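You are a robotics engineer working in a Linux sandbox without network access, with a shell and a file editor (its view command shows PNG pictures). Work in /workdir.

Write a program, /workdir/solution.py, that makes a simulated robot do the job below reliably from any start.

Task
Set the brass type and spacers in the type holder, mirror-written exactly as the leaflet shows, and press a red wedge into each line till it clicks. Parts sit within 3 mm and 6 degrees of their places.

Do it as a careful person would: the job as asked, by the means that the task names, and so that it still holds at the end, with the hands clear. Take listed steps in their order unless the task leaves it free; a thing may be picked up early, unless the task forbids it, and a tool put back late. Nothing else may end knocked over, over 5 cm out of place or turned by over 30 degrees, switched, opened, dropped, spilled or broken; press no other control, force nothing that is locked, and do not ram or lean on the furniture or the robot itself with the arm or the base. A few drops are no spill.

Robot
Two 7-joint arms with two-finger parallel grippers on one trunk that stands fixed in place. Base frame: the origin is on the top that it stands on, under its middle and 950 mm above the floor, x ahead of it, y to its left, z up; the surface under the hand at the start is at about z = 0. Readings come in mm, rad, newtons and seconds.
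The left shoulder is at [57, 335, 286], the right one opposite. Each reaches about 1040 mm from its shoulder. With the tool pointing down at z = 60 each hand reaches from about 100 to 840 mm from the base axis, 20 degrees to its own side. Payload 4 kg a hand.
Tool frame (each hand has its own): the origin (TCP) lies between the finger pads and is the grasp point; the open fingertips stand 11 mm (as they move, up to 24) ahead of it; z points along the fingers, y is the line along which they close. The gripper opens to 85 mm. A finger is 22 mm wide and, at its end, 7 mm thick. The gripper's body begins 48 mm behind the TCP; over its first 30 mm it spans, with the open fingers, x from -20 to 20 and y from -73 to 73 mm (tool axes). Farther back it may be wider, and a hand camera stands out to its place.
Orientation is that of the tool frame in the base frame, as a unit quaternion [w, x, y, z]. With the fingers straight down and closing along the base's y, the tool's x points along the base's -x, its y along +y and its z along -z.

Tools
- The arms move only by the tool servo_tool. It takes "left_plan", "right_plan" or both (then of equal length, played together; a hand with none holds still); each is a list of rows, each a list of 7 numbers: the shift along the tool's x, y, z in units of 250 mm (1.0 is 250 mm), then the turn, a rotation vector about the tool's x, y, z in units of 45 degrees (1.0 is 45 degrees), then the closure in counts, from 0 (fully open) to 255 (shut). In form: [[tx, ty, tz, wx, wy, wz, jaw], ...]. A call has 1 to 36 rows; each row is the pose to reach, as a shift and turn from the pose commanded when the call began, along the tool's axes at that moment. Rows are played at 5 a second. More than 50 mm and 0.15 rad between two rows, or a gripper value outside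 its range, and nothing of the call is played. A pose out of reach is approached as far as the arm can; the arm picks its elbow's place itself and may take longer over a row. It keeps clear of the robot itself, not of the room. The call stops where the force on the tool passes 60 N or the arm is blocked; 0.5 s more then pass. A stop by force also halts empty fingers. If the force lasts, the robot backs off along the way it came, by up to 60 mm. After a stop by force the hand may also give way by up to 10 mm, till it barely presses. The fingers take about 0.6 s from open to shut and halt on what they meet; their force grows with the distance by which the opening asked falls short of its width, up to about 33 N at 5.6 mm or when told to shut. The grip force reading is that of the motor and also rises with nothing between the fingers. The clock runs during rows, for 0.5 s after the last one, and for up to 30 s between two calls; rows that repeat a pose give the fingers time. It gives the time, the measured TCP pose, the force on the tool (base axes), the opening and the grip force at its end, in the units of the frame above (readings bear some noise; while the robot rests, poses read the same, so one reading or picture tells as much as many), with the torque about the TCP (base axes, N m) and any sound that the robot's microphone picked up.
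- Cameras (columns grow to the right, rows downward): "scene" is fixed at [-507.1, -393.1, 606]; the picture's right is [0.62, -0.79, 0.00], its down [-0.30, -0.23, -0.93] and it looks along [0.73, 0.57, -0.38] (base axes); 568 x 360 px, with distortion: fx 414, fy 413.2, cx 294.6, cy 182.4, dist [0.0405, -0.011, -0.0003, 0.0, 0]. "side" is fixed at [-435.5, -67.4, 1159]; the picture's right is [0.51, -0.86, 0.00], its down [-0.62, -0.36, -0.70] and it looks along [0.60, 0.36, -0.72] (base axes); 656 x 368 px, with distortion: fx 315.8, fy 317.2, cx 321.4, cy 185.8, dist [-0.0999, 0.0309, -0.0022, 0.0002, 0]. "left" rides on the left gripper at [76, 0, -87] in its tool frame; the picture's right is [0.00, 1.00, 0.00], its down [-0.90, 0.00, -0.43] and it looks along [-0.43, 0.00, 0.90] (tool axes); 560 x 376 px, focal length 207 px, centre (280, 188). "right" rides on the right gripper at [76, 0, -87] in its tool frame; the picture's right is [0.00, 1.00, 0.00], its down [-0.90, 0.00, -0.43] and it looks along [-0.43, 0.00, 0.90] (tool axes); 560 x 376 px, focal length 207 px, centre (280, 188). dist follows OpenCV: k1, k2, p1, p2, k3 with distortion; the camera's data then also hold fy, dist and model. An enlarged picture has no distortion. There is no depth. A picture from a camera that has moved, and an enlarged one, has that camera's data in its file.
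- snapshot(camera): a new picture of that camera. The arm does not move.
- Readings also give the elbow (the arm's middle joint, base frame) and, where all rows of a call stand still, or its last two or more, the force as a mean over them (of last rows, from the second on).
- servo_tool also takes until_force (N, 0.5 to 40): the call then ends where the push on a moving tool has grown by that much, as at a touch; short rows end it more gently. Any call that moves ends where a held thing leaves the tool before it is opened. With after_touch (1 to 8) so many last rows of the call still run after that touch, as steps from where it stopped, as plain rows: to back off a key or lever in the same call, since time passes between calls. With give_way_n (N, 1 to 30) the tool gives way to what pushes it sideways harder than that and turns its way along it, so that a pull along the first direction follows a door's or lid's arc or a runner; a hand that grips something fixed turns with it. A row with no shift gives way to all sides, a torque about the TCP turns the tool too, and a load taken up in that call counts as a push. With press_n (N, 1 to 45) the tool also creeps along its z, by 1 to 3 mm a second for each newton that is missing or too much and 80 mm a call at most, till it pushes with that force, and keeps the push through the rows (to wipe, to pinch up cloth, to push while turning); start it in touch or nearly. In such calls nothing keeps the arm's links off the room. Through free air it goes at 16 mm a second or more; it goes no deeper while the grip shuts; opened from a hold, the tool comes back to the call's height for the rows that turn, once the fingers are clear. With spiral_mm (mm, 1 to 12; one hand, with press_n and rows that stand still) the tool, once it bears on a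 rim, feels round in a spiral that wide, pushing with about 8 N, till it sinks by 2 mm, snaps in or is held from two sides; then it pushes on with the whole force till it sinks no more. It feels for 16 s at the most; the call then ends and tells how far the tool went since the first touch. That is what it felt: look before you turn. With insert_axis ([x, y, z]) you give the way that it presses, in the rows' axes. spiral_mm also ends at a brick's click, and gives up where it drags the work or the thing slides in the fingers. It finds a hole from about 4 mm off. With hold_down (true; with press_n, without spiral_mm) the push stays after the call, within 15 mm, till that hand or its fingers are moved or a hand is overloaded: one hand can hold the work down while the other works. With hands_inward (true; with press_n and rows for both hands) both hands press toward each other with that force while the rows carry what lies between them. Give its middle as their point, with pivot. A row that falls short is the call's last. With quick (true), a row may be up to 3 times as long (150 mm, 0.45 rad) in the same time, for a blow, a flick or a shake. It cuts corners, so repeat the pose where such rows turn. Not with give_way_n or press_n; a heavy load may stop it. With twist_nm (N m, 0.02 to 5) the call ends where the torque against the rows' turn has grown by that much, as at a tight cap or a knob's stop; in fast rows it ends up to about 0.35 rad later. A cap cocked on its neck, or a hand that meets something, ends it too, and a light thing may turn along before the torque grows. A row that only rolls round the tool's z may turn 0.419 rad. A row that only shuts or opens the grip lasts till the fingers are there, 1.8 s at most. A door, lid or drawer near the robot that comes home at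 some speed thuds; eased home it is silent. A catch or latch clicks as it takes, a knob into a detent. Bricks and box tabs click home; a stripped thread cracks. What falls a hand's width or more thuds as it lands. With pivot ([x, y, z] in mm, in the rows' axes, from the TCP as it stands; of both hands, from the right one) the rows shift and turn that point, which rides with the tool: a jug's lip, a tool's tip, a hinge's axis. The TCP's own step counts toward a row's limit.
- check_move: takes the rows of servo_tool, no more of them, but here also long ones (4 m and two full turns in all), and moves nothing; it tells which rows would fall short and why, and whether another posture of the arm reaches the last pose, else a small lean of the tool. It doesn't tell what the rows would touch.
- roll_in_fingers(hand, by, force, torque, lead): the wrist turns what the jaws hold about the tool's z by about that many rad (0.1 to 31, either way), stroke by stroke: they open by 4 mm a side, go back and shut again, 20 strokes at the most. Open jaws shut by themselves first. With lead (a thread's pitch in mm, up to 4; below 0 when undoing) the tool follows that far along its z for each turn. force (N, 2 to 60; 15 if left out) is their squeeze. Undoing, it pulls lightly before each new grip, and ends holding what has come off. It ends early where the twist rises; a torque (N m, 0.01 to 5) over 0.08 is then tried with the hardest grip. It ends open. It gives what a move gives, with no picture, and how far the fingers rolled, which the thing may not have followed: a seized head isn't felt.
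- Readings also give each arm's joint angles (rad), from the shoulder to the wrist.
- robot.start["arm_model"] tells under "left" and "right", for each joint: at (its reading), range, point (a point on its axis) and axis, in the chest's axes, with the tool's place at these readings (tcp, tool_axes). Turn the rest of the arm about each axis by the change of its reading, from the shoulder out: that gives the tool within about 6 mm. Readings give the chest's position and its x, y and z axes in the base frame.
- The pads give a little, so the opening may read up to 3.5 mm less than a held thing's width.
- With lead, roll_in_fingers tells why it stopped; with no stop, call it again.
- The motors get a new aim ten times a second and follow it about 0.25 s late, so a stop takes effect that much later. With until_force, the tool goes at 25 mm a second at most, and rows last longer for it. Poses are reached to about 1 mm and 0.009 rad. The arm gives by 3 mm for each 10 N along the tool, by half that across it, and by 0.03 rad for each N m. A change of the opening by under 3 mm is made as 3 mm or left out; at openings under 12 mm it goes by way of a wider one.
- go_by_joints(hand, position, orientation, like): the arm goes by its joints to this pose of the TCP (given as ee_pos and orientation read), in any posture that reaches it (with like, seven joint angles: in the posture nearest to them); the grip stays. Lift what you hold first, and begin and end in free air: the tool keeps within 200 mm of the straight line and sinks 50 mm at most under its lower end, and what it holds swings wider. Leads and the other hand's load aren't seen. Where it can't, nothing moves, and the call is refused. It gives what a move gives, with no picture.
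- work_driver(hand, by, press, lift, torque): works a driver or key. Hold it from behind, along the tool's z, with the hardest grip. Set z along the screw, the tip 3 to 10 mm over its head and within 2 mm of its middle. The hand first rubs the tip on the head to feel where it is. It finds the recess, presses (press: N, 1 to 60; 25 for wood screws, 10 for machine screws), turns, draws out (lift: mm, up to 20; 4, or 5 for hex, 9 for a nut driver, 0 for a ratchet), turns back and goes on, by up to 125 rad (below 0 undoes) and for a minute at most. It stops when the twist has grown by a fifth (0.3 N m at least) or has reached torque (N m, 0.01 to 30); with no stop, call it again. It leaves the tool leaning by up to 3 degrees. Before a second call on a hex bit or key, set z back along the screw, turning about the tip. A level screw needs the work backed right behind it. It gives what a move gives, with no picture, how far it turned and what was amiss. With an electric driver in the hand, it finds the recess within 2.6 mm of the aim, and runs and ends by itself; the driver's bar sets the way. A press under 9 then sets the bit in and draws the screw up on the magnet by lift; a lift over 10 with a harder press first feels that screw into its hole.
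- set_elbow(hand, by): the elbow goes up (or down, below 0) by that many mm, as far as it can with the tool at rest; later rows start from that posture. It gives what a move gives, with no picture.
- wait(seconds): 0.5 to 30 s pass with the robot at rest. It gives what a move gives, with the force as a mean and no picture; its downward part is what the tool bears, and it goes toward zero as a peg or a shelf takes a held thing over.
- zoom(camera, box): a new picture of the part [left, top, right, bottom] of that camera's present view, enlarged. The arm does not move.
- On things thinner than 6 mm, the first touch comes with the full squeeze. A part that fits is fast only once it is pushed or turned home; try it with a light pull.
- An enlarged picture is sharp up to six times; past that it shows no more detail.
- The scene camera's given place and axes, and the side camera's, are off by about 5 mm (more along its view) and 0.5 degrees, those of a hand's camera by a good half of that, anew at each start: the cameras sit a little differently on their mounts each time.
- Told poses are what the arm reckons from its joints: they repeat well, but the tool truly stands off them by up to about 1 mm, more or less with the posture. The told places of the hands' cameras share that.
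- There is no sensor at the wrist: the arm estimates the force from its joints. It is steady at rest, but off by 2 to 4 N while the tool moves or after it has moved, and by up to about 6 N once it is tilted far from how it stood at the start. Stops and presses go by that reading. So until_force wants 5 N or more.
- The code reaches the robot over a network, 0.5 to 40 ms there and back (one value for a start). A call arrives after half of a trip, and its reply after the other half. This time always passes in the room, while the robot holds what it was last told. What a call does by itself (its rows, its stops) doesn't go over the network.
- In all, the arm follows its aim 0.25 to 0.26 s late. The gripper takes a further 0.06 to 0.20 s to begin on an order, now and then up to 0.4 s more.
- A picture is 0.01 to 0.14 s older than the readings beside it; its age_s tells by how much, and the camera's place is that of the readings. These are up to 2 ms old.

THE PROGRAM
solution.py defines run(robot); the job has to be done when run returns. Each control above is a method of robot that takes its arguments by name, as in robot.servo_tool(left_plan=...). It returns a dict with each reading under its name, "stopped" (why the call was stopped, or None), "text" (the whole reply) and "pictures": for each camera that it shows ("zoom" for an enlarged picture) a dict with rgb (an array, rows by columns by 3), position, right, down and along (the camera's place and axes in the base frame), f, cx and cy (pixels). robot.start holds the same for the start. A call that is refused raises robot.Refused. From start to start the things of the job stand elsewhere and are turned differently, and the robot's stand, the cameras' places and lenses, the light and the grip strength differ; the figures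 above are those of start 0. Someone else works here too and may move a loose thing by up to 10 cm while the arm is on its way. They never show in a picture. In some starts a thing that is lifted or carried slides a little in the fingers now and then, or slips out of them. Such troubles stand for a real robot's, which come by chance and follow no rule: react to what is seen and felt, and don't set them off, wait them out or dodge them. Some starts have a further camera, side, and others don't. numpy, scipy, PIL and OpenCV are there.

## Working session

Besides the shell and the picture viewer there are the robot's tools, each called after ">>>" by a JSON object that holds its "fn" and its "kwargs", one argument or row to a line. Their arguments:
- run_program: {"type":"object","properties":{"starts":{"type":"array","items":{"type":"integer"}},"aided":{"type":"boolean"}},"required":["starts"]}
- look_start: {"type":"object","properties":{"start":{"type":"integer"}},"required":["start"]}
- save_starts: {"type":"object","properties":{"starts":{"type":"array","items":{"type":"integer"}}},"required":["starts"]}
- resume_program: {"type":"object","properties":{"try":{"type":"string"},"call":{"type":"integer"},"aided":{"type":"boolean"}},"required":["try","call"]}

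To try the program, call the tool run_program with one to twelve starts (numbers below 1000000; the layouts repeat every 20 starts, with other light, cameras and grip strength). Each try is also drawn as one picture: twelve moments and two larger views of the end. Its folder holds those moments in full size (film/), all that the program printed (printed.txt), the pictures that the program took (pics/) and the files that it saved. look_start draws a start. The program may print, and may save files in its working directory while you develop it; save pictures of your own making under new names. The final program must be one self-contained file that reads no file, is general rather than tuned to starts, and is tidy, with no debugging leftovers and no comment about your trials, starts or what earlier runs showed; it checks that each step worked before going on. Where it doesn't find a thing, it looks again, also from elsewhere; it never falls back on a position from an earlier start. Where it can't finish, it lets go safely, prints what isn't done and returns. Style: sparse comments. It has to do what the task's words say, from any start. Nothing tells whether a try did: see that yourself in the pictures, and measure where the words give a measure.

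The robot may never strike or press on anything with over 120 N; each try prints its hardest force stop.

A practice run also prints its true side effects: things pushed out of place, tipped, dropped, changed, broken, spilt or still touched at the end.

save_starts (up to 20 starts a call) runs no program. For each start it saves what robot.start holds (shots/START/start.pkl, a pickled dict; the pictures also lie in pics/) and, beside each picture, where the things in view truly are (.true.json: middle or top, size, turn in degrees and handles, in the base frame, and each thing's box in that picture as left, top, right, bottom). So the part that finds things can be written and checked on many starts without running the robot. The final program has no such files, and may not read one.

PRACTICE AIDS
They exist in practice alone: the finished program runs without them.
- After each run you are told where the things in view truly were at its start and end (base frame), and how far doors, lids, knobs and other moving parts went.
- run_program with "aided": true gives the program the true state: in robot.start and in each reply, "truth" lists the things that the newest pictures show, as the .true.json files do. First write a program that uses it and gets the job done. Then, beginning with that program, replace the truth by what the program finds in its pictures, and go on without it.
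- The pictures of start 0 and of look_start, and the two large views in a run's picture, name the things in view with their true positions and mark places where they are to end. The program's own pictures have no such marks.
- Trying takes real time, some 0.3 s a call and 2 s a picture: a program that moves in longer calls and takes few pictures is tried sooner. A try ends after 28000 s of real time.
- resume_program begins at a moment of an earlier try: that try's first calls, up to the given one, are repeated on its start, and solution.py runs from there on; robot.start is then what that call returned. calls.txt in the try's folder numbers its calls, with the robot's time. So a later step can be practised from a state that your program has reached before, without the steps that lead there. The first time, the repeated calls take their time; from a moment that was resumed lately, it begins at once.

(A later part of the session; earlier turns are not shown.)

View /workdir/o.png

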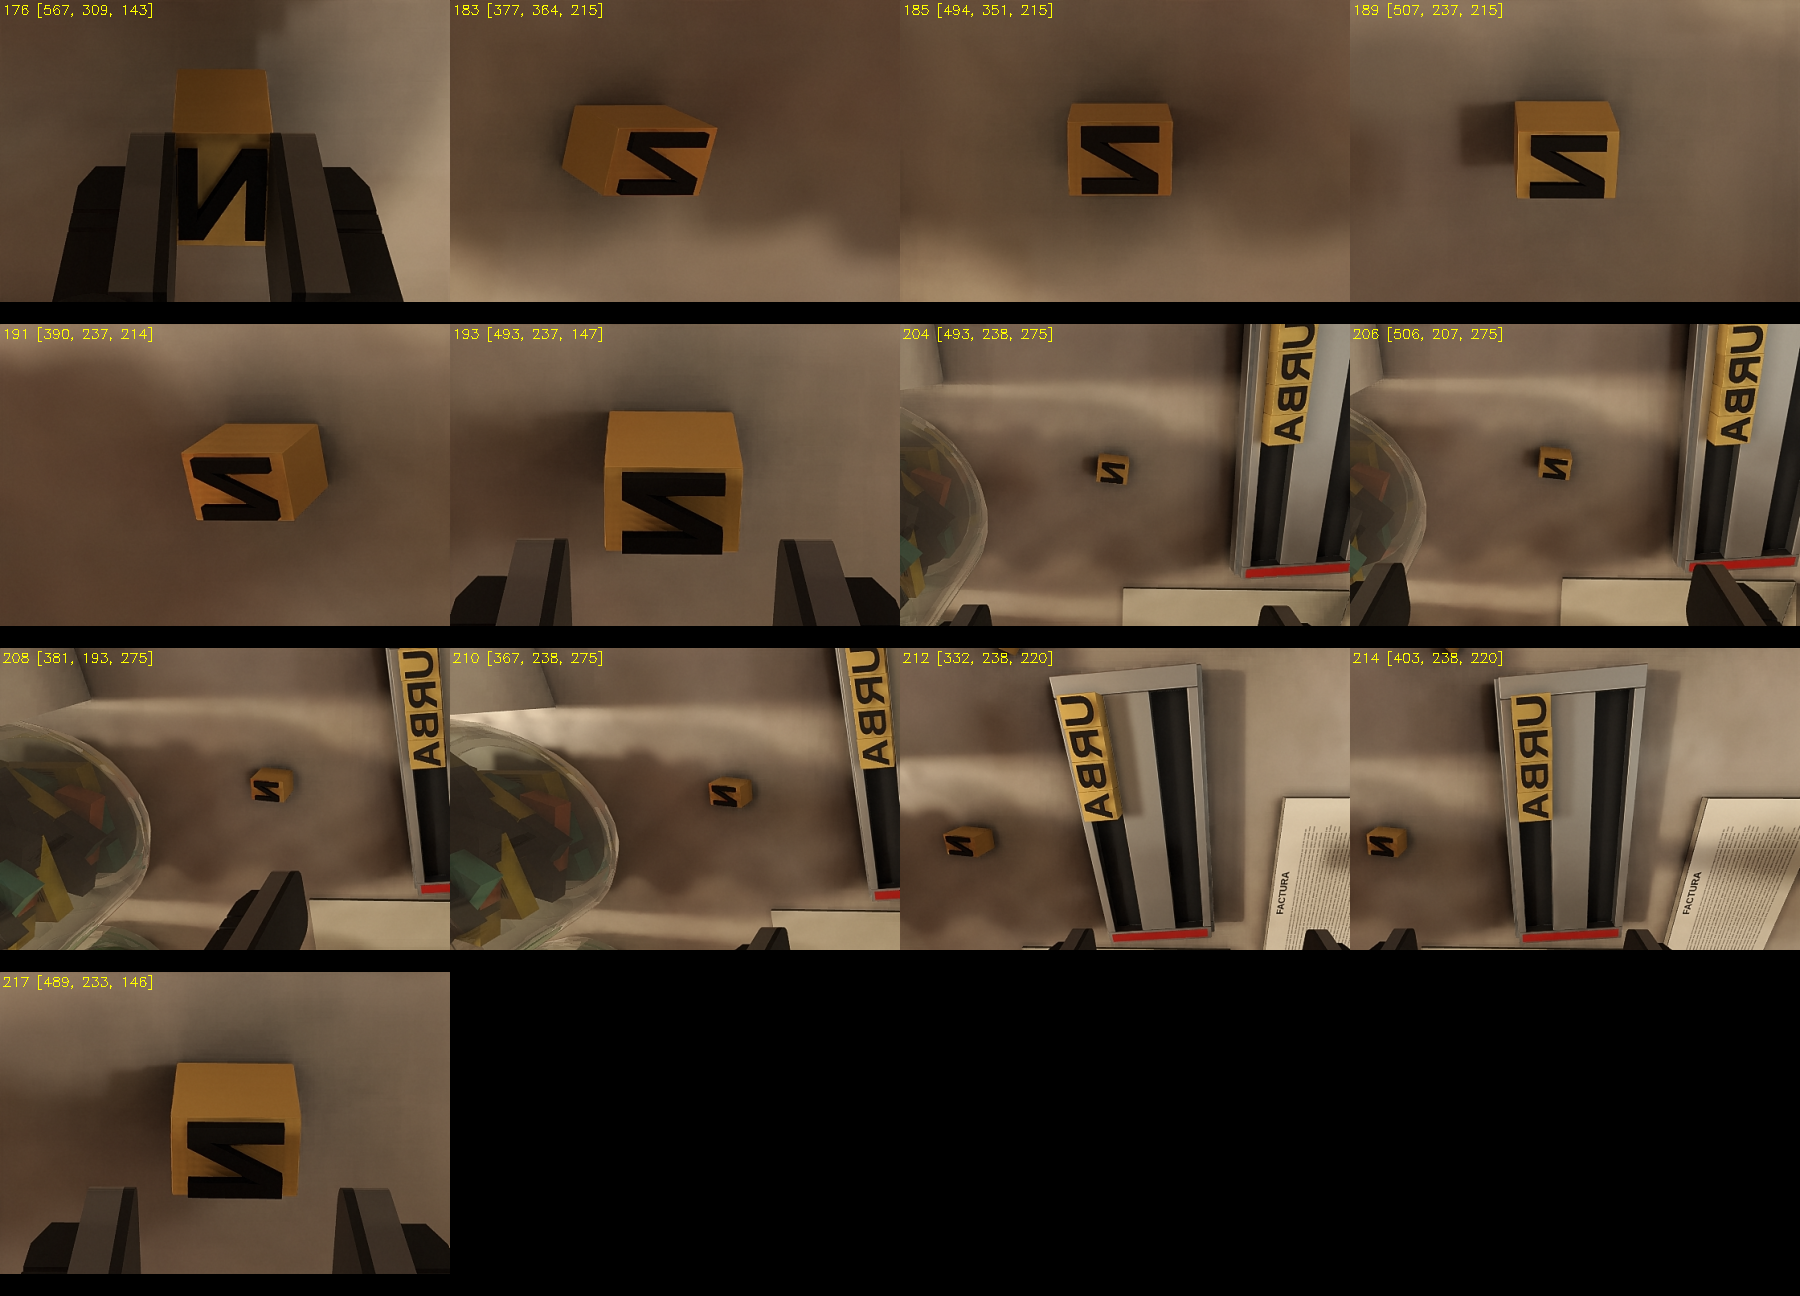

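```bash
cd /workdir && cat > t48.py <<'E'
from lib import *
def scene162():
    raw,hp,hR=L('v162.pkl'); holder=Piece(Holder(),Pose(hp,hR))
    arm=Arm.__new__(Arm); arm.sign=1; arm.shoulder=np.array([57.,335,286]); S=Scene(arm); S.holder=holder; S.anchor=hp[:2].copy()
    S.clutter,S.tall,ls=L('s162.pkl')
    for n,p,R,sc,m,su in ls:
        if n in('L','E','thin') or n=='M' and p[0]<300 or n=='2' and p[0]>440 or n=='O' and p[1]>100 or n=='wide' and p[1]<0:
            q=Piece(SHAPES[n],Pose(p,R)); q.sure=True; S.loose.append(q)
    for line,names in ((0,LINES[0]),(1,LINES[1][:3])):
        for n in names: holder.shape.add(SHAPES[n],line,holder.shape.slot(SHAPES[n],line).p[0])
    return S
if __name__=='__main__':
    S=scene162(); M=[p for p in S.loose if p.name=='M'][0]
    print([ (s-S.anchor).round() for s in S.free_spots(S.solids(M))])
    for moves in range(7):
        t=time.time(); pl=S.plan(M,1,moves); print(moves,time.time()-t)
        if pl[2] is None: break
        M.pose=pl[2]
    solids=S.solids(M); usable=S.usable(M.shape,1); print('usable',sorted({g.tilt for g in usable}))
    st=S.stages(M.shape,np.array([0,0,1.]),usable,solids); print('stand',[(round(c),(p.p[:2]-S.anchor).round().tolist(),round(p.yaw)) for c,p in st[:30]])
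    up=np.round(M.pose.R.T@squared(M.pose.R)[:,2])
    st2=S.stages(M.shape,up,usable,solids); print('lie',[(round(c),(p.p[:2]-S.anchor).round().tolist(),round(p.yaw)) for c,p in st2[:30]])
    rows=[]
    for g,nu in turning_grips(M.shape,up):
        r=S.risk(M.pose,g,solids)
        if r<np.inf:
            b=min((c+S.risk(goal,g,solids),c,k) for k,(c,goal) in enumerate(st))
            rows.append((round(25+g.cost+r+b[0],1),g.tilt,round(g.cost,1),round(r,1),round(b[0],1),round(b[1],1),b[2]))
    print(sorted(rows)[:8])
E
time python t48.py
```

```text
[array([125.,  55.]), array([95., -5.]), array([95., 40.]), array([ 90., -45.]), array([125., -30.]), array([150.,  35.]), array([125.,  15.]), array([160., -40.]), array([150.,  -5.])]
plan M 70.81 ('[-4.    0.   -3.75] [ 0. 90.  0.]', 105, 30.0, np.True_) [462.24 289.36   9.6 ] [ 58.1  75.7 -58.1]
0 1.1617720127105713
plan M 44.94 ('[-1.47  0.    2.68] [163.1   0.   76.1]', 131, 30.0, np.True_) [462.24 289.36  10.75] [  0.   0. 105.]
1 3.2632296085357666
plan M 4.51 ('[-2.6   0.    1.25] [180.   0.   0.]', 176, 29.0, np.True_) None
2 0.1781294345855713
usable [-15, -8, 0, 10]
stand [(1, [95.0, -5.0], -90), (1, [95.0, -5.0], -75), (1, [95.0, -5.0], -60), (1, [95.0, -5.0], -45), (1, [95.0, -5.0], -30), (1, [95.0, -5.0], -15), (1, [95.0, -5.0], 0), (1, [95.0, -5.0], 15), (1, [95.0, -5.0], 30), (1, [95.0, -5.0], 45), (1, [95.0, -5.0], 60), (1, [95.0, -5.0], 75), (2, [95.0, -5.0], 90), (2, [95.0, -5.0], -105), (2, [95.0, 40.0], -90), (3, [95.0, -5.0], -255), (3, [95.0, -5.0], -120), (4, [95.0, -5.0], -240), (4, [95.0, -5.0], -135), (5, [95.0, -5.0], -225), (6, [95.0, -5.0], -150), (8, [95.0, 40.0], -60), (10, [95.0, -5.0], -210), (10, [95.0, 40.0], -120), (10, [95.0, -5.0], -165), (23, [95.0, 40.0], -75), (24, [95.0, 40.0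], -105), (41, [95.0, 40.0], -45), (41, [95.0, 40.0], -135), (41, [95.0, 40.0], 0)]
lie [(1, [95.0, -5.0], -90), (1, [95.0, -5.0], -75), (1, [95.0, -5.0], -60), (1, [95.0, -5.0], -45), (1, [95.0, -5.0], -30), (1, [95.0, -5.0], -15), (1, [95.0, -5.0], 0), (1, [95.0, -5.0], 15), (1, [95.0, -5.0], 30), (1, [95.0, -5.0], 45), (1, [95.0, -5.0], 60), (1, [95.0, -5.0], 75), (2, [95.0, -5.0], 90), (2, [95.0, -5.0], -105), (2, [95.0, 40.0], -90), (3, [95.0, -5.0], -255), (3, [95.0, -5.0], -120), (4, [95.0, -5.0], -240), (4, [95.0, -5.0], -135), (5, [95.0, -5.0], -225), (6, [95.0, -5.0], -150), (8, [95.0, 40.0], -60), (10, [95.0, -5.0], -210), (10, [95.0, 40.0], -120), (10, [95.0, -5.0], -165), (23, [95.0, 40.0], -75), (24, [95.0, 40.0], -105), (41, [95.0, 40.0], -45), (41, [95.0, 40.0], -135), (41, [95.0, 40.0], 0)]
[]
real	0m5.623s
user	0m5.531s
sys	0m0.080s
```

```bash
cd /workdir && cat > t49.py <<'E'
from t48 import *
for spots in ([(125,55),(95,40),(150,35)],[(125,55),(95,40),(90,-45)],[(125,55),(95,40),(125,-30)]):
    S=scene162(); M=[p for p in S.loose if p.name=='M'][0]
    S.free_spots=lambda solids: [S.anchor+s for s in spots]
    print(spots)
    for moves in range(7):
        t=time.time(); pl=S.plan(M,1,moves)
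        if pl[2] is None: break
        M.pose=pl[2]
E
time python t49.py; python zm.py runs/034_start162 880 960 6
```

```text
[(125, 55), (95, 40), (150, 35)]
plan M 105.35 ('[-4.45  0.   -0.12] [ 0. 75.  0.]', 108, 30.0, np.True_) [462.24 334.36   9.6 ] [-110.4   29.6  110.4]
plan M 118.98 ('[ 0.35  0.   -0.12] [ 0. 75.  0.]', 204, 30.0, np.True_) [462.24 334.36   9.6 ] [-110.4   29.6  110.4]
plan M 133.98 ('[ 0.35  0.   -0.12] [ 0. 75.  0.]', 204, 30.0, np.True_) [462.24 334.36   9.6 ] [-110.4   29.6  110.4]
plan M 148.98 ('[ 0.35  0.   -0.12] [ 0. 75.  0.]', 204, 30.0, np.True_) [462.24 334.36   9.6 ] [-110.4   29.6  110.4]
plan M 163.98 ('[ 0.35  0.   -0.12] [ 0. 75.  0.]', 204, 30.0, np.True_) [462.24 334.36   9.6 ] [-110.4   29.6  110.4]
plan M 178.98 ('[ 0.35  0.   -0.12] [ 0. 75.  0.]', 204, 30.0, np.True_) [462.24 334.36   9.6 ] [-110.4   29.6  110.4]
plan M 178.98 ('[ 0.35  0.   -0.12] [ 0. 75.  0.]', 204, 30.0, np.True_) [462.24 334.36   9.6 ] [-110.4   29.6  110.4]
[(125, 55), (95, 40), (90, -45)]
plan M 68.58 ('[-4.45  0.   -0.12] [ 0. 75.  0.]', 108, 30.0, np.True_) [457.24 249.36   9.6 ] [ 58.1  75.7 -58.1]
plan M 46.50 ('[-1.47  0.    2.68] [163.1   0.   76.1]', 131, 30.0, np.True_) [457.24 249.36  10.75] [  0.   0. 105.]
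plan M 4.96 ('[-2.6   0.    1.25] [180.   0.   0.]', 176, 29.0, np.True_) None
[(125, 55), (95, 40), (125, -30)]
plan M 68.31 ('[-4.45  0.   -0.12] [ 0. 75.  0.]', 108, 30.0, np.True_) [492.24 264.36   9.6 ] [ 69.3  69.3 -69.3]
plan M 46.01 ('[-0.71  0.    3.26] [159.7   0.   83.1]', 135, 30.0, np.True_) [492.24 264.36  10.75] [ 0.  0. 90.]
plan M 3.53 ('[-2.6   0.    1.25] [180.   0.   0.]', 176, 29.0, np.True_) None
real	0m58.334s
user	0m58.130s
sys	0m0.184s
```

View /workdir/o.png

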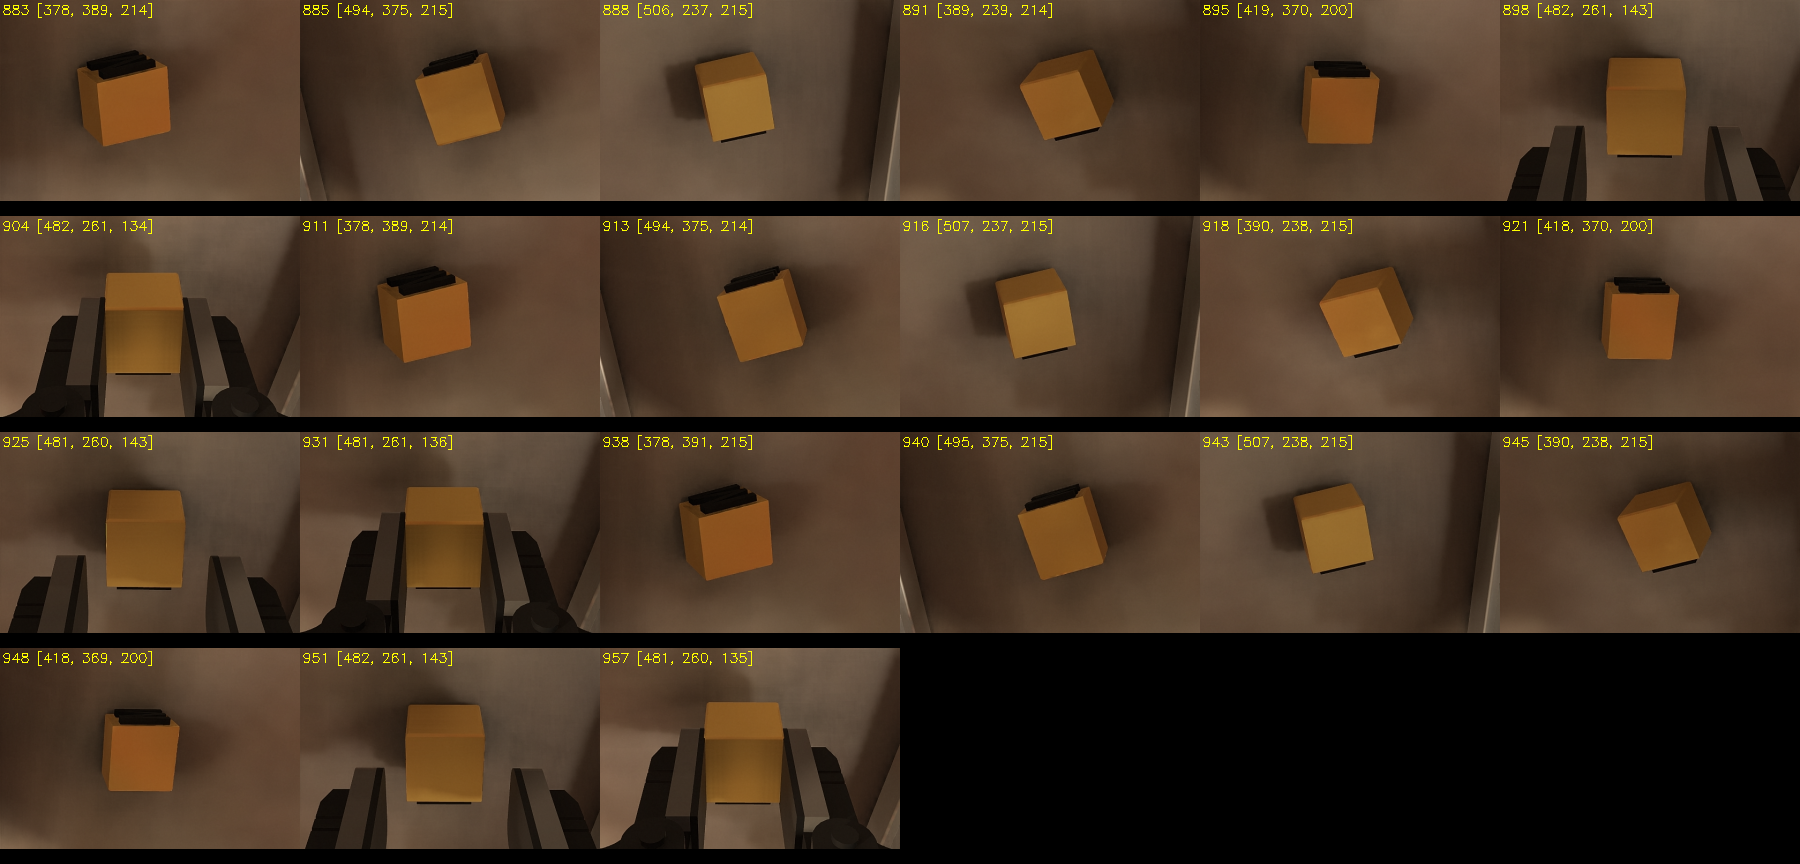

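```bash
cd /workdir && python - <<'E'
from sub import sub
sub('p4','''        things = np.vstack([solids, self.clutter])[:, :2]
        room = [np.linalg.norm(things - spot, axis=1).min() for spot in self.anchor + self.STAGES]
        return [self.anchor + self.STAGES[k] for k in sorted(range(len(room)), key=lambda k: -min(room[k], 30))]
''','''        """Places on the table to put a piece down, the freest first, each with a cost for what lies near it."""
        def crowding(spot):
            sure, unsure = (np.maximum(0, 30 - np.linalg.norm(p[:, :2] - spot, axis=1)) for p in (solids, self.clutter))
            return 15 * sure.max() + 0.2 * unsure.sum()

        spots = sorted(((crowding(spot), spot) for spot in self.anchor + self.STAGES), key=lambda entry: entry[0])
        return spots[:3] + [entry for entry in spots[3:] if entry[0] < 60]
''')
sub('p4','''        for k, spot in enumerate(self.free_spots(solids)[:3]):
''','''        for k, (crowding, spot) in enumerate(self.free_spots(solids)):
''')
sub('p4','''                found.append((k + min((self.risk(pose, grip, solids) for grip in onward), default=np.inf), pose))
        found.sort(key=lambda f: f[0])
        # A piece that is put down awkwardly can be turned to the best of these places by one more move.
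        return [(min(cost, found[0][0] + 40), pose) for cost, pose in found if found[0][0] < np.inf]
''','''                risk = min((self.risk(pose, grip, solids) for grip in onward), default=np.inf)
                found.append((k + risk, crowding, pose))
        found.sort(key=lambda f: f[0])
        least = min(cost + crowding for cost, crowding, _ in found)
        # A piece that is put down awkwardly can be turned to the best of these places by one more move.
        found = [(min(cost, least + 40) + crowding, pose) for cost, crowding, pose in found if least < np.inf]
        return sorted(found, key=lambda f: f[0])
''')
sub('p4','''        as_it_is = [(0, Pose([*spot, piece.pose.p[2] - piece.bottom], piece.pose.R)) for spot in self.free_spots(solids)[:2]]
''','''        as_it_is = [(crowding, Pose([*spot, piece.pose.p[2] - piece.bottom], piece.pose.R))
                    for crowding, spot in self.free_spots(solids)]
''')
sub('p5','''        spot = self.scene.free_spots(self.scene.solids())[0]
''','''        _, spot = self.scene.free_spots(self.scene.solids())[0]
''')
E
grep -n "free_spots" dev/*.py; find . -name "state*start*" | head -40; find . -name "*.pkl" -path "*runs*" | sed 's/[0-9]\{4\}//' | sed 's/.*\///' | sort | uniq -c | sort -rn | head; grep -n "def save_state" -A8 dev/dbg.py
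```

```text
dev/p4.py:169:    def free_spots(self, solids):
dev/p4.py:185:        for k, (crowding, spot) in enumerate(self.free_spots(solids)):
dev/p4.py:215:                    for crowding, spot in self.free_spots(solids)]
dev/p5.py:436:        _, spot = self.scene.free_spots(self.scene.solids())[0]
./runs/011_start15/state_start_0063.pkl
./runs/021_start60/state_start_0063.pkl
./runs/011_start8/state_start_0063.pkl
./runs/011_start19/state_start_0063.pkl
./runs/020_start69/state_start_0063.pkl
./runs/013_start47/state_start_0063.pkl
./runs/014_start54/state_start_0063.pkl
./runs/013_start50/state_start_0062.pkl
./runs/029_start96/state_start_0063.pkl
./runs/012_start22/state_start_0063.pkl
./runs/022_start41/state_start_0063.pkl
./runs/008_start19/state_start_0063.pkl
./runs/012_start39/state_start_0062.pkl
./runs/020_start64/state_start_0062.pkl
./runs/012_start35/state_start_0063.pkl
./runs/021_start65/state_start_0063.pkl
./runs/017_start69/state_start_0063.pkl
./runs/021_start67/state_start_0062.pkl
./runs/025_start68/state_start_0062.pkl
./runs/025_start71/state_start_0063.pkl
./runs/014_start46/state_start_0063.pkl
./runs/008_start3/state_start_0063.pkl
./runs/013_start41/state_start_0063.pkl
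./runs/012_start34/state_start_0063.pkl
./runs/029_start83/state_start_0063.pkl
./runs/025_start70/state_start_0062.pkl
./runs/017_start64/state_start_0062.pkl
./runs/029_start86/state_start_0063.pkl
./runs/014_start49/state_start_0065.pkl
./runs/011_start13/state_start_0064.pkl
./runs/029_start85/state_start_0063.pkl
./runs/012_start33/state_start_0064.pkl
./runs/021_start66/state_start_0064.pkl
./runs/011_start14/state_start_0064.pkl
./runs/020_start41/state_start_0063.pkl
./runs/014_start56/state_start_0062.pkl
./runs/022_start69/state_start_0063.pkl
./runs/017_start59/state_start_0063.pkl
./runs/025_start58/state_start_0063.pkl
./runs/022_start64/state_start_0062.pkl
  11866 view.pkl
    915 near.pkl
    212 survey.pkl
    147 state_O_.pkl
    102 state_M_.pkl
     93 state_wedge_.pkl
     91 state_wide_.pkl
     61 state_start_.pkl
     61 state_U_.pkl
     61 state_R_.pkl
44:def save_state(job, tag):
45-    keep('state_%s_%04d' % (tag, _count[0]), snapshot(job))
46-def load_state(job, d):
47-    def g(t):
48-        p = Piece(SHAPES[t[0]], Pose(t[1], t[2])); p.score, p.match, p.sure = t[3:]; return p
49-    S = job.scene; _count[0] += d['call']; job.arm.mount = Pose(*d['mount']); job.arm.balance = d['balance']; job.arm.jaw = d['jaw']; S.anchor = d['anchor']
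50-    S.holder = Piece(job.forme, Pose(*d['holder'])); S.loose = [g(t) for t in d['loose']]; job.forme.lines = tuple([g(t) for t in l] for l in d['lines']); S.clutter, S.tall = d['clutter'], d['tall']; job.pad_give = d.get('give', [])
51-_run = run
52-def run(robot):
```

```bash
cd /workdir && cat > t50.py <<'E'
import sys
ver,part=sys.argv[1],sys.argv[2]
from lib import *
import lib,re
lib.log=lambda *a: None
if ver=='old':
    exec(compile(open('dev_034/p4.py').read(),'old','exec'),lib.__dict__)
fs={}
for f in sorted(glob.glob('runs/*/state_start_*.pkl')):
    fs[int(re.search(r'start(\d+)/',f).group(1))%20]=f
out=[]
for lay,f in sorted(fs.items()):
    try: S=lib.state(f)
    except Exception as e: print(lay,e); continue
    if part=='spots':
        print(lay,S.anchor.round(),[(round(c),tuple(np.int32(s-S.anchor+.5*np.sign(s-S.anchor)).tolist())) for c,s in S.free_spots(S.solids())]); continue
    lying=[p for p in S.loose if not p.upright and p.score>40][:2]
    for p in lying:
        line=0 if p.name in LINES[0] else 1; chain=[]; t=time.time(); p0=p.pose
        for moves in range(6):
            pl=S.plan(p,line,moves)
            if not pl: chain.append('NONE'); break
            if pl[2] is None: chain.append('slot'); break
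            h=pl[2]*pl[1].hand
            chain.append('%s t%d c%.0f'%(np.round(pl[2].p[:2]-S.anchor).astype(int).tolist(),pl[1].tilt,max(0,S.among_tall_things(h,8)))); p.pose=pl[2]
        p.pose=p0
        print(lay,p.name,chain,'%.1fs'%(time.time()-t),flush=True)
E
python t50.py new spots; (timeout 170 python t50.py old plan > old.txt &) ; timeout 170 python t50.py new plan > new.txt; sleep 2; paste -d'\n' old.txt new.txt
```

```text
0 [318. 146.] [(0, (125, 15)), (0, (125, -30)), (0, (125, 55)), (0, (95, -5)), (0, (150, -5)), (0, (95, 40)), (0, (150, 35)), (0, (160, -40)), (0, (90, -45))]
1 [298. 194.] [(0, (125, 15)), (0, (125, -30)), (0, (125, 55)), (0, (95, -5)), (0, (150, -5)), (0, (95, 40)), (0, (150, 35)), (0, (160, -40)), (0, (90, -45))]
2 [366. 298.] [(0, (125, 15)), (0, (125, -30)), (0, (125, 55)), (0, (95, -5)), (0, (150, -5)), (0, (95, 40)), (0, (150, 35)), (0, (160, -40)), (0, (90, -45))]
3 [357. 243.] [(0, (125, 15)), (0, (125, -30)), (0, (125, 55)), (0, (95, -5)), (0, (150, -5)), (0, (95, 40)), (0, (150, 35)), (0, (160, -40)), (0, (90, -45))]
4 [300.  96.] [(0, (125, 15)), (0, (125, -30)), (0, (125, 55)), (0, (95, -5)), (0, (150, -5)), (0, (95, 40)), (0, (150, 35)), (0, (160, -40)), (0, (90, -45))]
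5 [375. 190.] [(0, (125, 15)), (0, (125, -30)), (0, (125, 55)), (0, (95, -5)), (0, (150, -5)), (0, (95, 40)), (0, (150, 35)), (0, (160, -40)), (0, (90, -45))]
6 [316. 243.] [(0, (125, 15)), (0, (125, -30)), (0, (125, 55)), (0, (95, -5)), (0, (150, -5)), (0, (95, 40)), (0, (150, 35)), (0, (160, -40)), (0, (90, -45))]
7 [347. 197.] [(0, (125, 15)), (0, (125, -30)), (0, (125, 55)), (0, (95, -5)), (0, (150, -5)), (0, (95, 40)), (0, (150, 35)), (0, (160, -40)), (0, (90, -45))]
8 [296.  93.] [(0, (125, 15)), (0, (125, -30)), (0, (125, 55)), (0, (95, -5)), (0, (150, -5)), (0, (95, 40)), (0, (150, 35)), (0, (160, -40)), (0, (90, -45))]
9 [365. 296.] [(0, (125, 15)), (0, (125, -30)), (0, (125, 55)), (0, (95, -5)), (0, (150, -5)), (0, (95, 40)), (0, (150, 35)), (0, (160, -40)), (0, (90, -45))]
10 [348. 137.] [(0, (125, 15)), (0, (125, -30)), (0, (125, 55)), (0, (95, -5)), (0, (150, -5)), (0, (95, 40)), (0, (150, 35)), (0, (160, -40)), (0, (90, -45))]
11 [294. 143.] [(0, (125, 15)), (0, (125, -30)), (0, (125, 55)), (0, (95, -5)), (0, (150, -5)), (0, (95, 40)), (0, (150, 35)), (0, (160, -40)), (0, (90, -45))]
12 [350. 195.] [(0, (125, 15)), (0, (125, -30)), (0, (125, 55)), (0, (95, -5)), (0, (150, -5)), (0, (95, 40)), (0, (150, 35)), (0, (160, -40)), (0, (90, -45))]
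13 [302. 191.] [(0, (125, 15)), (0, (125, -30)), (0, (125, 55)), (0, (95, -5)), (0, (150, -5)), (0, (95, 40)), (0, (150, 35)), (0, (160, -40)), (0, (90, -45))]
14 [300. 242.] [(0, (125, 15)), (0, (125, -30)), (0, (125, 55)), (0, (95, -5)), (0, (150, -5)), (0, (95, 40)), (0, (150, 35)), (0, (160, -40)), (0, (90, -45))]
15 [348. 190.] [(0, (125, 15)), (0, (125, -30)), (0, (125, 55)), (0, (95, -5)), (0, (150, -5)), (0, (95, 40)), (0, (150, 35)), (0, (160, -40)), (0, (90, -45))]
16 [350. 140.] [(0, (125, 15)), (0, (125, -30)), (0, (125, 55)), (0, (95, -5)), (0, (150, -5)), (0, (95, 40)), (0, (150, 35)), (0, (160, -40)), (0, (90, -45))]
17 [358. 192.] [(0, (125, 15)), (0, (125, -30)), (0, (125, 55)), (0, (95, -5)), (0, (150, -5)), (0, (95, 40)), (0, (150, 35)), (0, (160, -40)), (0, (90, -45))]
18 [354. 147.] [(0, (125, 15)), (0, (125, -30)), (0, (125, 55)), (0, (95, -5)), (0, (150, -5)), (0, (95, 40)), (0, (150, 35)), (0, (160, -40)), (0, (90, -45))]
19 [300.  94.] [(0, (125, 15)), (0, (125, -30)), (0, (125, 55)), (0, (95, -5)), (0, (150, -5)), (0, (95, 40)), (0, (150, 35)), (0, (160, -40)), (0, (90, -45))]
0 M ['[125, 15] t0 c0', '[125, -30] t-35 c0', 'slot'] 2.1s
0 M ['[125, 15] t0 c0', '[125, -30] t-35 c0', 'slot'] 3.4s
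0 M ['[125, 15] t0 c0', '[125, 15] t-35 c0', 'slot'] 3.9s
0 M ['[125, 15] t0 c0', '[125, 15] t-35 c0', 'slot'] 5.5s
1 wedge ['[125, -30] t0 c0', '[125, 15] t-35 c0', 'slot'] 2.4s
1 wedge ['[125, -30] t0 c0', '[125, 15] t-35 c0', 'slot'] 3.7s
1 wide ['[125, 15] t-28 c0', 'slot'] 1.2s
1 wide ['[125, 15] t-28 c0', 'slot'] 1.5s
2 O ['[125, -30] t-15 c0', '[125, 15] t-35 c0', 'slot'] 3.3s
2 O ['[125, -30] t-15 c0', '[125, 15] t-35 c0', 'slot'] 5.1s
2 wedge ['[125, 15] t-35 c0', 'slot'] 0.9s
2 wedge ['[125, 15] t-35 c0', 'slot'] 1.7s
3 wedge ['[125, 15] t0 c0', '[125, 15] t-35 c0', 'slot'] 3.6s
3 wedge ['[125, 15] t0 c0', '[125, 15] t-35 c0', 'slot'] 6.3s
3 wedge ['[125, 15] t0 c0', '[125, 15] t-35 c0', 'slot'] 3.3s
3 wedge ['[125, 15] t0 c0', '[125, 15] t-35 c0', 'slot'] 5.4s
4 A ['[125, 15] t0 c0', '[125, 15] t-35 c0', 'slot'] 3.6s
4 A ['[125, 15] t0 c0', '[125, 15] t-35 c0', 'slot'] 5.4s
4 wedge ['[125, 15] t-35 c0', 'slot'] 2.3s
4 wedge ['[125, 15] t-35 c0', 'slot'] 3.7s
5 wedge ['[125, -30] t0 c0', '[125, 15] t-35 c0', 'slot'] 2.0s
5 wedge ['[125, -30] t0 c0', '[125, 15] t-35 c0', 'slot'] 3.2s
5 R ['[125, -30] t0 c0', '[125, 15] t-35 c0', 'slot'] 2.2s
5 R ['[125, -30] t0 c0', '[125, 15] t-35 c0', 'slot'] 3.2s
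6 wedge ['[125, 15] t-15 c0', '[125, 15] t-35 c0', 'slot'] 2.5s
6 wedge ['[125, 15] t-15 c0', '[125, 15] t-35 c0', 'slot'] 3.9s
6 wedge ['[125, 15] t0 c0', '[125, 15] t-35 c0', 'slot'] 3.3s
6 wedge ['[125, 15] t0 c0', '[125, 15] t-35 c0', 'slot'] 5.2s
7 wedge ['[125, 15] t0 c0', '[125, 15] t-35 c0', 'slot'] 3.9s
7 wedge ['[125, 15] t0 c0', '[125, 15] t-35 c0', 'slot'] 6.4s
8 wedge ['[125, 15] t0 c0', '[125, 15] t-35 c0', 'slot'] 4.0s
8 wedge ['[125, 15] t0 c0', '[125, 15] t-35 c0', 'slot'] 5.7s
8 U ['[125, 15] t0 c0', '[125, -30] t-35 c0', 'slot'] 2.6s
8 U ['[125, 15] t0 c0', '[125, -30] t-35 c0', 'slot'] 3.7s
9 wedge ['[125, -30] t0 c0', '[125, 15] t-35 c0', 'slot'] 2.2s
9 wedge ['[125, -30] t0 c0', '[125, 15] t-35 c0', 'slot'] 3.6s
9 2 ['[125, 15] t0 c0', '[125, -30] t55 c0', 'slot'] 6.7s
9 2 ['[125, 15] t0 c0', '[125, -30] t55 c0', 'slot'] 10.7s
10 wedge ['[125, 15] t-35 c0', 'slot'] 1.5s
10 wedge ['[125, 15] t-35 c0', 'slot'] 2.3s
10 wedge ['NONE'] 1.5s
10 wedge ['NONE'] 1.4s
11 wedge ['[125, -30] t0 c0', '[125, 15] t-35 c0', 'slot'] 3.6s
11 wedge ['[125, -30] t0 c0', '[125, 15] t-35 c0', 'slot'] 5.9s
11 wedge ['[125, 15] t0 c0', '[125, 15] t-35 c0', 'slot'] 3.6s
11 wedge ['[125, 15] t0 c0', '[125, 15] t-35 c0', 'slot'] 5.8s
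12 wedge ['[125, -30] t0 c0', '[125, 15] t-35 c0', 'slot'] 3.5s
12 wedge ['[125, -30] t0 c0', '[125, 15] t-35 c0', 'slot'] 4.8s
13 wedge ['[125, 15] t0 c0', '[125, 15] t-35 c0', 'slot'] 3.7s
13 wedge ['[125, 15] t0 c0', '[125, 15] t-35 c0', 'slot'] 5.2s
13 A ['[125, 15] t-35 c0', 'slot'] 1.1s
13 A ['[95, -5] t-35 c0', 'slot'] 1.7s
14 O ['[125, 15] t-28 c0', 'slot'] 1.6s
14 O ['[125, 15] t-28 c0', 'slot'] 1.9s
14 wedge ['[125, -30] t15 c0', '[125, 15] t-35 c0', 'slot'] 2.7s
14 wedge ['[125, -30] t15 c0', '[125, 15] t-35 c0', 'slot'] 4.2s
15 S ['[125, 15] t-28 c0', 'slot'] 0.9s
15 S ['[125, 15] t-28 c0', 'slot'] 1.2s
15 wedge ['[125, 15] t0 c0', '[125, 15] t-35 c0', 'slot'] 3.5s
15 wedge ['[125, 15] t0 c0', '[125, 15] t-35 c0', 'slot'] 5.1s
16 wedge ['[125, -30] t-35 c0', 'slot'] 1.2s
16 wedge ['[125, -30] t-35 c0', 'slot'] 2.1s
17 O ['slot'] 0.2s
17 O ['slot'] 0.2s
17 wedge ['[125, 15] t-35 c0', 'slot'] 1.9s
17 wedge ['[125, 15] t-35 c0', 'slot'] 3.2s
18 A ['[125, 15] t0 c0', '[125, -30] t-35 c0', 'slot'] 3.1s
18 A ['[125, 15] t0 c0', '[125, -30] t-35 c0', 'slot'] 4.9s
18 wedge ['[125, 15] t0 c0', '[125, 15] t-35 c0', 'slot'] 3.2s
18 wedge ['[125, 15] t0 c0', '[125, 15] t-35 c0', 'slot'] 4.7s
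19 wedge ['[125, 15] t0 c0', '[125, 15] t-35 c0', 'slot'] 2.6s
19 wedge ['[125, 15] t0 c0', '[125, 15] t-35 c0', 'slot'] 4.0s
19 wedge ['[125, 15] t0 c0', '[125, 15] t-35 c0', 'slot'] 2.2s
19 wedge ['[125, 15] t0 c0', '[125, 15] t-35 c0', 'slot'] 3.5s
```

```bash
cd /workdir && python - <<'E'
from sub import sub
sub('p4','if entry[0] < 60]','if entry[0] < 150]')
E
cat > t51.py <<'E'
from t48 import *
import lib
seed=int(sys.argv[1]); rng=np.random.default_rng(seed)
for n in (0,12,30):
    S=scene162(); M=[p for p in S.loose if p.name=='M'][0]
    for s in ((125,15),(125,-30),(95,-5),(150,-5),(90,-45),(160,-40)):
        S.clutter=np.vstack([S.clutter,np.c_[S.anchor+s+rng.normal(0,14,(n,2)),np.full(n,12)]])
    print(n,[(round(c),(s-S.anchor).round().tolist()) for c,s in S.free_spots(S.solids(M))])
    if seed==1: M.pose=Pose([462.24,334.36,9.6],spin(np.radians([-110.4,29.6,110.4])))
    for moves in range(6):
        t=time.time(); pl=S.plan(M,1,moves)
        if pl[2] is None: break
        M.pose=pl[2]
E
(python t51.py 0 > a.txt &); time python t51.py 1; sleep 5; cat a.txt
```

```text
0 [(0, [125.0, 55.0]), (0, [95.0, -5.0]), (0, [95.0, 40.0]), (0, [90.0, -45.0]), (1, [150.0, 35.0]), (2, [125.0, -30.0]), (14, [125.0, 15.0]), (24, [150.0, -5.0]), (49, [160.0, -40.0])]
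plan M 68.51 ('[-2.05  0.   -0.12] [ 0. 75.  0.]', 157, 30.0, np.True_) [457.24 249.36   9.6 ] [ 58.1  75.7 -58.1]
plan M 44.94 ('[-1.47  0.    2.68] [163.1   0.   76.1]', 131, 30.0, np.True_) [462.24 289.36  10.75] [  0.   0. 105.]
plan M 4.51 ('[-2.6   0.    1.25] [180.   0.   0.]', 176, 29.0, np.True_) None
12 [(0, [125.0, 55.0]), (1, [95.0, 40.0]), (11, [150.0, 35.0]), (40, [95.0, -5.0]), (46, [90.0, -45.0]), (62, [125.0, -30.0]), (68, [125.0, 15.0]), (68, [150.0, -5.0]), (91, [160.0, -40.0])]
plan M 104.41 ('[ 0.35  0.   -0.12] [ 0. 75.  0.]', 204, 30.0, np.True_) [492.24 349.36   9.6 ] [-80.2  61.5  80.2]
plan M 119.08 ('[0.35 0.   3.88] [ 0. 75.  0.]', 203, 30.0, np.True_) [492.24 349.36   9.6 ] [-80.2  61.5  80.2]
plan M 134.08 ('[0.35 0.   3.88] [ 0. 75.  0.]', 203, 30.0, np.True_) [492.24 349.36   9.6 ] [-80.2  61.5  80.2]
plan M 149.08 ('[0.35 0.   3.88] [ 0. 75.  0.]', 203, 30.0, np.True_) [492.24 349.36   9.6 ] [-80.2  61.5  80.2]
plan M 164.08 ('[0.35 0.   3.88] [ 0. 75.  0.]', 203, 30.0, np.True_) [492.24 349.36   9.6 ] [-80.2  61.5  80.2]
plan M 179.08 ('[0.35 0.   3.88] [ 0. 75.  0.]', 203, 30.0, np.True_) [492.24 349.36   9.6 ] [-80.2  61.5  80.2]
30 [(9, [125.0, 55.0]), (11, [95.0, 40.0]), (26, [150.0, 35.0]), (97, [90.0, -45.0]), (114, [125.0, 15.0]), (118, [95.0, -5.0]), (128, [125.0, -30.0]), (133, [150.0, -5.0])]
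plan M 127.14 ('[-2.05  0.   -0.12] [ 0. 75.  0.]', 157, 30.0, np.True_) [492.24 349.36   9.6 ] [-80.2  61.5  80.2]
plan M 136.28 ('[0.35 0.   3.88] [ 0. 75.  0.]', 203, 30.0, np.True_) [492.24 349.36   9.6 ] [-80.2  61.5  80.2]
plan M 151.28 ('[0.35 0.   3.88] [ 0. 75.  0.]', 203, 30.0, np.True_) [492.24 349.36   9.6 ] [-80.2  61.5  80.2]
plan M 166.28 ('[0.35 0.   3.88] [ 0. 75.  0.]', 203, 30.0, np.True_) [492.24 349.36   9.6 ] [-80.2  61.5  80.2]
plan M 181.28 ('[0.35 0.   3.88] [ 0. 75.  0.]', 203, 30.0, np.True_) [492.24 349.36   9.6 ] [-80.2  61.5  80.2]
plan M 196.28 ('[0.35 0.   3.88] [ 0. 75.  0.]', 203, 30.0, np.True_) [492.24 349.36   9.6 ] [-80.2  61.5  80.2]
0 [(0, [125.0, 55.0]), (0, [95.0, -5.0]), (0, [95.0, 40.0]), (0, [90.0, -45.0]), (1, [150.0, 35.0]), (2, [125.0, -30.0]), (14, [125.0, 15.0]), (24, [150.0, -5.0]), (49, [160.0, -40.0])]
plan M 69.58 ('[-4.45  0.   -0.12] [ 0. 75.  0.]', 108, 30.0, np.True_) [457.24 249.36   9.6 ] [ 58.1  75.7 -58.1]
plan M 44.94 ('[-1.47  0.    2.68] [163.1   0.   76.1]', 131, 30.0, np.True_) [462.24 289.36  10.75] [  0.   0. 105.]
plan M 4.51 ('[-2.6   0.    1.25] [180.   0.   0.]', 176, 29.0, np.True_) None
12 [(1, [95.0, 40.0]), (3, [125.0, 55.0]), (19, [150.0, 35.0]), (39, [90.0, -45.0]), (41, [95.0, -5.0]), (58, [125.0, -30.0]), (65, [150.0, -5.0]), (74, [125.0, 15.0]), (86, [160.0, -40.0])]
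plan M 107.03 ('[-4.45  0.   -0.12] [ 0. 75.  0.]', 108, 30.0, np.True_) [462.24 334.36   9.6 ] [-110.4   29.6  110.4]
plan M 120.65 ('[ 0.35  0.   -0.12] [ 0. 75.  0.]', 204, 30.0, np.True_) [462.24 334.36   9.6 ] [-110.4   29.6  110.4]
plan M 135.65 ('[ 0.35  0.   -0.12] [ 0. 75.  0.]', 204, 30.0, np.True_) [462.24 334.36   9.6 ] [-110.4   29.6  110.4]
plan M 150.65 ('[ 0.35  0.   -0.12] [ 0. 75.  0.]', 204, 30.0, np.True_) [462.24 334.36   9.6 ] [-110.4   29.6  110.4]
plan M 165.65 ('[ 0.35  0.   -0.12] [ 0. 75.  0.]', 204, 30.0, np.True_) [462.24 334.36   9.6 ] [-110.4   29.6  110.4]
plan M 180.65 ('[ 0.35  0.   -0.12] [ 0. 75.  0.]', 204, 30.0, np.True_) [462.24 334.36   9.6 ] [-110.4   29.6  110.4]
30 [(5, [125.0, 55.0]), (11, [95.0, 40.0]), (19, [150.0, 35.0]), (95, [90.0, -45.0]), (104, [125.0, -30.0]), (118, [95.0, -5.0]), (133, [125.0, 15.0]), (145, [150.0, -5.0])]
plan M 114.81 ('[-4.45  0.   -0.12] [ 0. 75.  0.]', 108, 30.0, np.True_) [492.24 349.36   9.6 ] [-80.2  61.5  80.2]
plan M 128.10 ('[0.35 0.   3.88] [ 0. 75.  0.]', 203, 30.0, np.True_) [492.24 349.36   9.6 ] [-80.2  61.5  80.2]
plan M 143.10 ('[0.35 0.   3.88] [ 0. 75.  0.]', 203, 30.0, np.True_) [492.24 349.36   9.6 ] [-80.2  61.5  80.2]
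plan M 158.10 ('[0.35 0.   3.88] [ 0. 75.  0.]', 203, 30.0, np.True_) [492.24 349.36   9.6 ] [-80.2  61.5  80.2]
plan M 173.10 ('[0.35 0.   3.88] [ 0. 75.  0.]', 203, 30.0, np.True_) [492.24 349.36   9.6 ] [-80.2  61.5  80.2]
plan M 188.10 ('[0.35 0.   3.88] [ 0. 75.  0.]', 203, 30.0, np.True_) [492.24 349.36   9.6 ] [-80.2  61.5  80.2]
real	1m39.388s
user	1m38.582s
sys	0m0.301s
```

```bash
cd /workdir && python - <<'E'
from sub import sub
sub('p4','''each with a cost for what lies near it."""''','''each with a cost for what lies near it."""''')
sub('p4','''            return 15 * sure.max() + 0.2 * unsure.sum()
''','''            # A place that was used again and again without getting on is avoided too.
            uses = sum(np.linalg.norm(spot - used) < 10 for used in self.used_spots)
            return 15 * sure.max() + 0.1 * unsure.sum() + 60 * max(0, uses - 1)
''')
sub('p4','''        self.clutter, self.tall = np.zeros((2, 0, 3))
''','''        self.clutter, self.tall = np.zeros((2, 0, 3))
        self.used_spots = []
''')
sub('p5','''        self.scene.loose.append(self.release())
''','''        self.scene.used_spots.append(goal.p[:2])
        self.scene.loose.append(self.release())
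''')
sub('p5','''        self.last_seen = None
        save_state''','''        self.last_seen, scene.used_spots = None, []
        save_state''')
E
cat > t51.py <<'E'
from t48 import *
import lib
lib.log=lambda *a: None
seed=int(sys.argv[1]); rng=np.random.default_rng(seed)
for n in (12,30):
    S=scene162(); M=[p for p in S.loose if p.name=='M'][0]
    for s in ((125,15),(125,-30),(95,-5),(150,-5),(90,-45),(160,-40)):
        S.clutter=np.vstack([S.clutter,np.c_[S.anchor+s+rng.normal(0,14,(n,2)),np.full(n,12)]])
    if seed==1: M.pose=Pose([462.24,334.36,9.6],spin(np.radians([-110.4,29.6,110.4])))
    chain=[]
    for moves in range(12):
        pl=S.plan(M,1,moves)
        if pl[2] is None: chain.append('slot'); break
        chain.append('%s t%d c%.0f/%.0f'%(np.round(pl[2].p[:2]-S.anchor).astype(int).tolist(),pl[1].tilt,S.among_tall_things(pl[0]*pl[1].hand,8),S.among_tall_things(pl[2]*pl[1].hand,8)))
        M.pose=pl[2]; S.used_spots.append(pl[2].p[:2])
    print(n,chain,flush=True)
E
(timeout 150 python t51.py 0 > a.txt &); time timeout 150 python t51.py 1; sleep 3; cat a.txt
```

```text
12 ['[95, -5] t0 c0/0', '[95, 40] t0 c0/0', '[95, -5] t50 c0/0', 'slot']
30 ['[125, 55] t-15 c0/0', '[125, 55] t-15 c0/0', '[95, 40] t-15 c0/0', '[95, 40] t0 c0/0', '[90, -45] t0 c0/0', '[90, -45] t-35 c0/0', 'slot']
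12 ['[90, -45] t-15 c0/0', '[90, -45] t-40 c0/0', 'slot']
30 ['[125, 55] t-15 c0/0', '[125, 55] t-15 c0/0', '[95, 40] t-15 c0/0', '[95, 40] t0 c0/0', '[150, 35] t-15 c0/0', '[150, 35] t0 c0/0', '[90, -45] t0 c0/0', '[90, -45] t-35 c0/0', 'slot']
real	1m23.103s
user	1m22.510s
sys	0m0.280s
```

```bash
cd /workdir && python fin.py && cp solution.py final_035.py && rm -rf dev_035 && cp -r dev dev_035 && diff final_034.py solution.py; md5sum solution.py; python -c "
import importlib.util as u; s=u.spec_from_file_location('s','solution.py'); m=u.module_from_spec(s); s.loader.exec_module(m); print(m.run)"; python -m pyflakes solution.py 2>/dev/null; df -h . | tail -1; pgrep -fa t5
```

```text
1875 solution.py
1131a1132
>         self.used_spots = []
1209,1211c1210,1218
<         things = np.vstack([solids, self.clutter])[:, :2]
<         room = [np.linalg.norm(things - spot, axis=1).min() for spot in self.anchor + self.STAGES]
<         return [self.anchor + self.STAGES[k] for k in sorted(range(len(room)), key=lambda k: -min(room[k], 30))]
---
>         """Places on the table to put a piece down, the freest first, each with a cost for what lies near it."""
>         def crowding(spot):
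>             sure, unsure = (np.maximum(0, 30 - np.linalg.norm(p[:, :2] - spot, axis=1)) for p in (solids, self.clutter))
>             # A place that was used again and again without getting on is avoided too.
>             uses = sum(np.linalg.norm(spot - used) < 10 for used in self.used_spots)
>             return 15 * sure.max() + 0.1 * unsure.sum() + 60 * max(0, uses - 1)
> 
>         spots = sorted(((crowding(spot), spot) for spot in self.anchor + self.STAGES), key=lambda entry: entry[0])
>         return spots[:3] + [entry for entry in spots[3:] if entry[0] < 150]
1220c1227
<         for k, spot in enumerate(self.free_spots(solids)[:3]):
---
>         for k, (crowding, spot) in enumerate(self.free_spots(solids)):
1223c1230,1231
<                 found.append((k + min((self.risk(pose, grip, solids) for grip in onward), default=np.inf), pose))
---
>                 risk = min((self.risk(pose, grip, solids) for grip in onward), default=np.inf)
>                 found.append((k + risk, crowding, pose))
1224a1233
>         least = min(cost + crowding for cost, crowding, _ in found)
1226c1235,1236
<         return [(min(cost, found[0][0] + 40), pose) for cost, pose in found if found[0][0] < np.inf]
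---
>         found = [(min(cost, least + 40) + crowding, pose) for cost, crowding, pose in found if least < np.inf]
>         return sorted(found, key=lambda f: f[0])
1246c1256,1257
<         as_it_is = [(0, Pose([*spot, piece.pose.p[2] - piece.bottom], piece.pose.R)) for spot in self.free_spots(solids)[:2]]
---
>         as_it_is = [(crowding, Pose([*spot, piece.pose.p[2] - piece.bottom], piece.pose.R))
>                     for crowding, spot in self.free_spots(solids)]
1676a1688
>         self.scene.used_spots.append(goal.p[:2])
1680c1692
<         spot = self.scene.free_spots(self.scene.solids())[0]
---
>         _, spot = self.scene.free_spots(self.scene.solids())[0]
1809c1821
<         self.last_seen = None
---
>         self.last_seen, scene.used_spots = None, []
b9ceefb31a50b19c5de0a0c1c48da719  solution.py
<function run at 0x7f9c66bdfba0>
/dev/vda        252G   17G   65G  21% /
```

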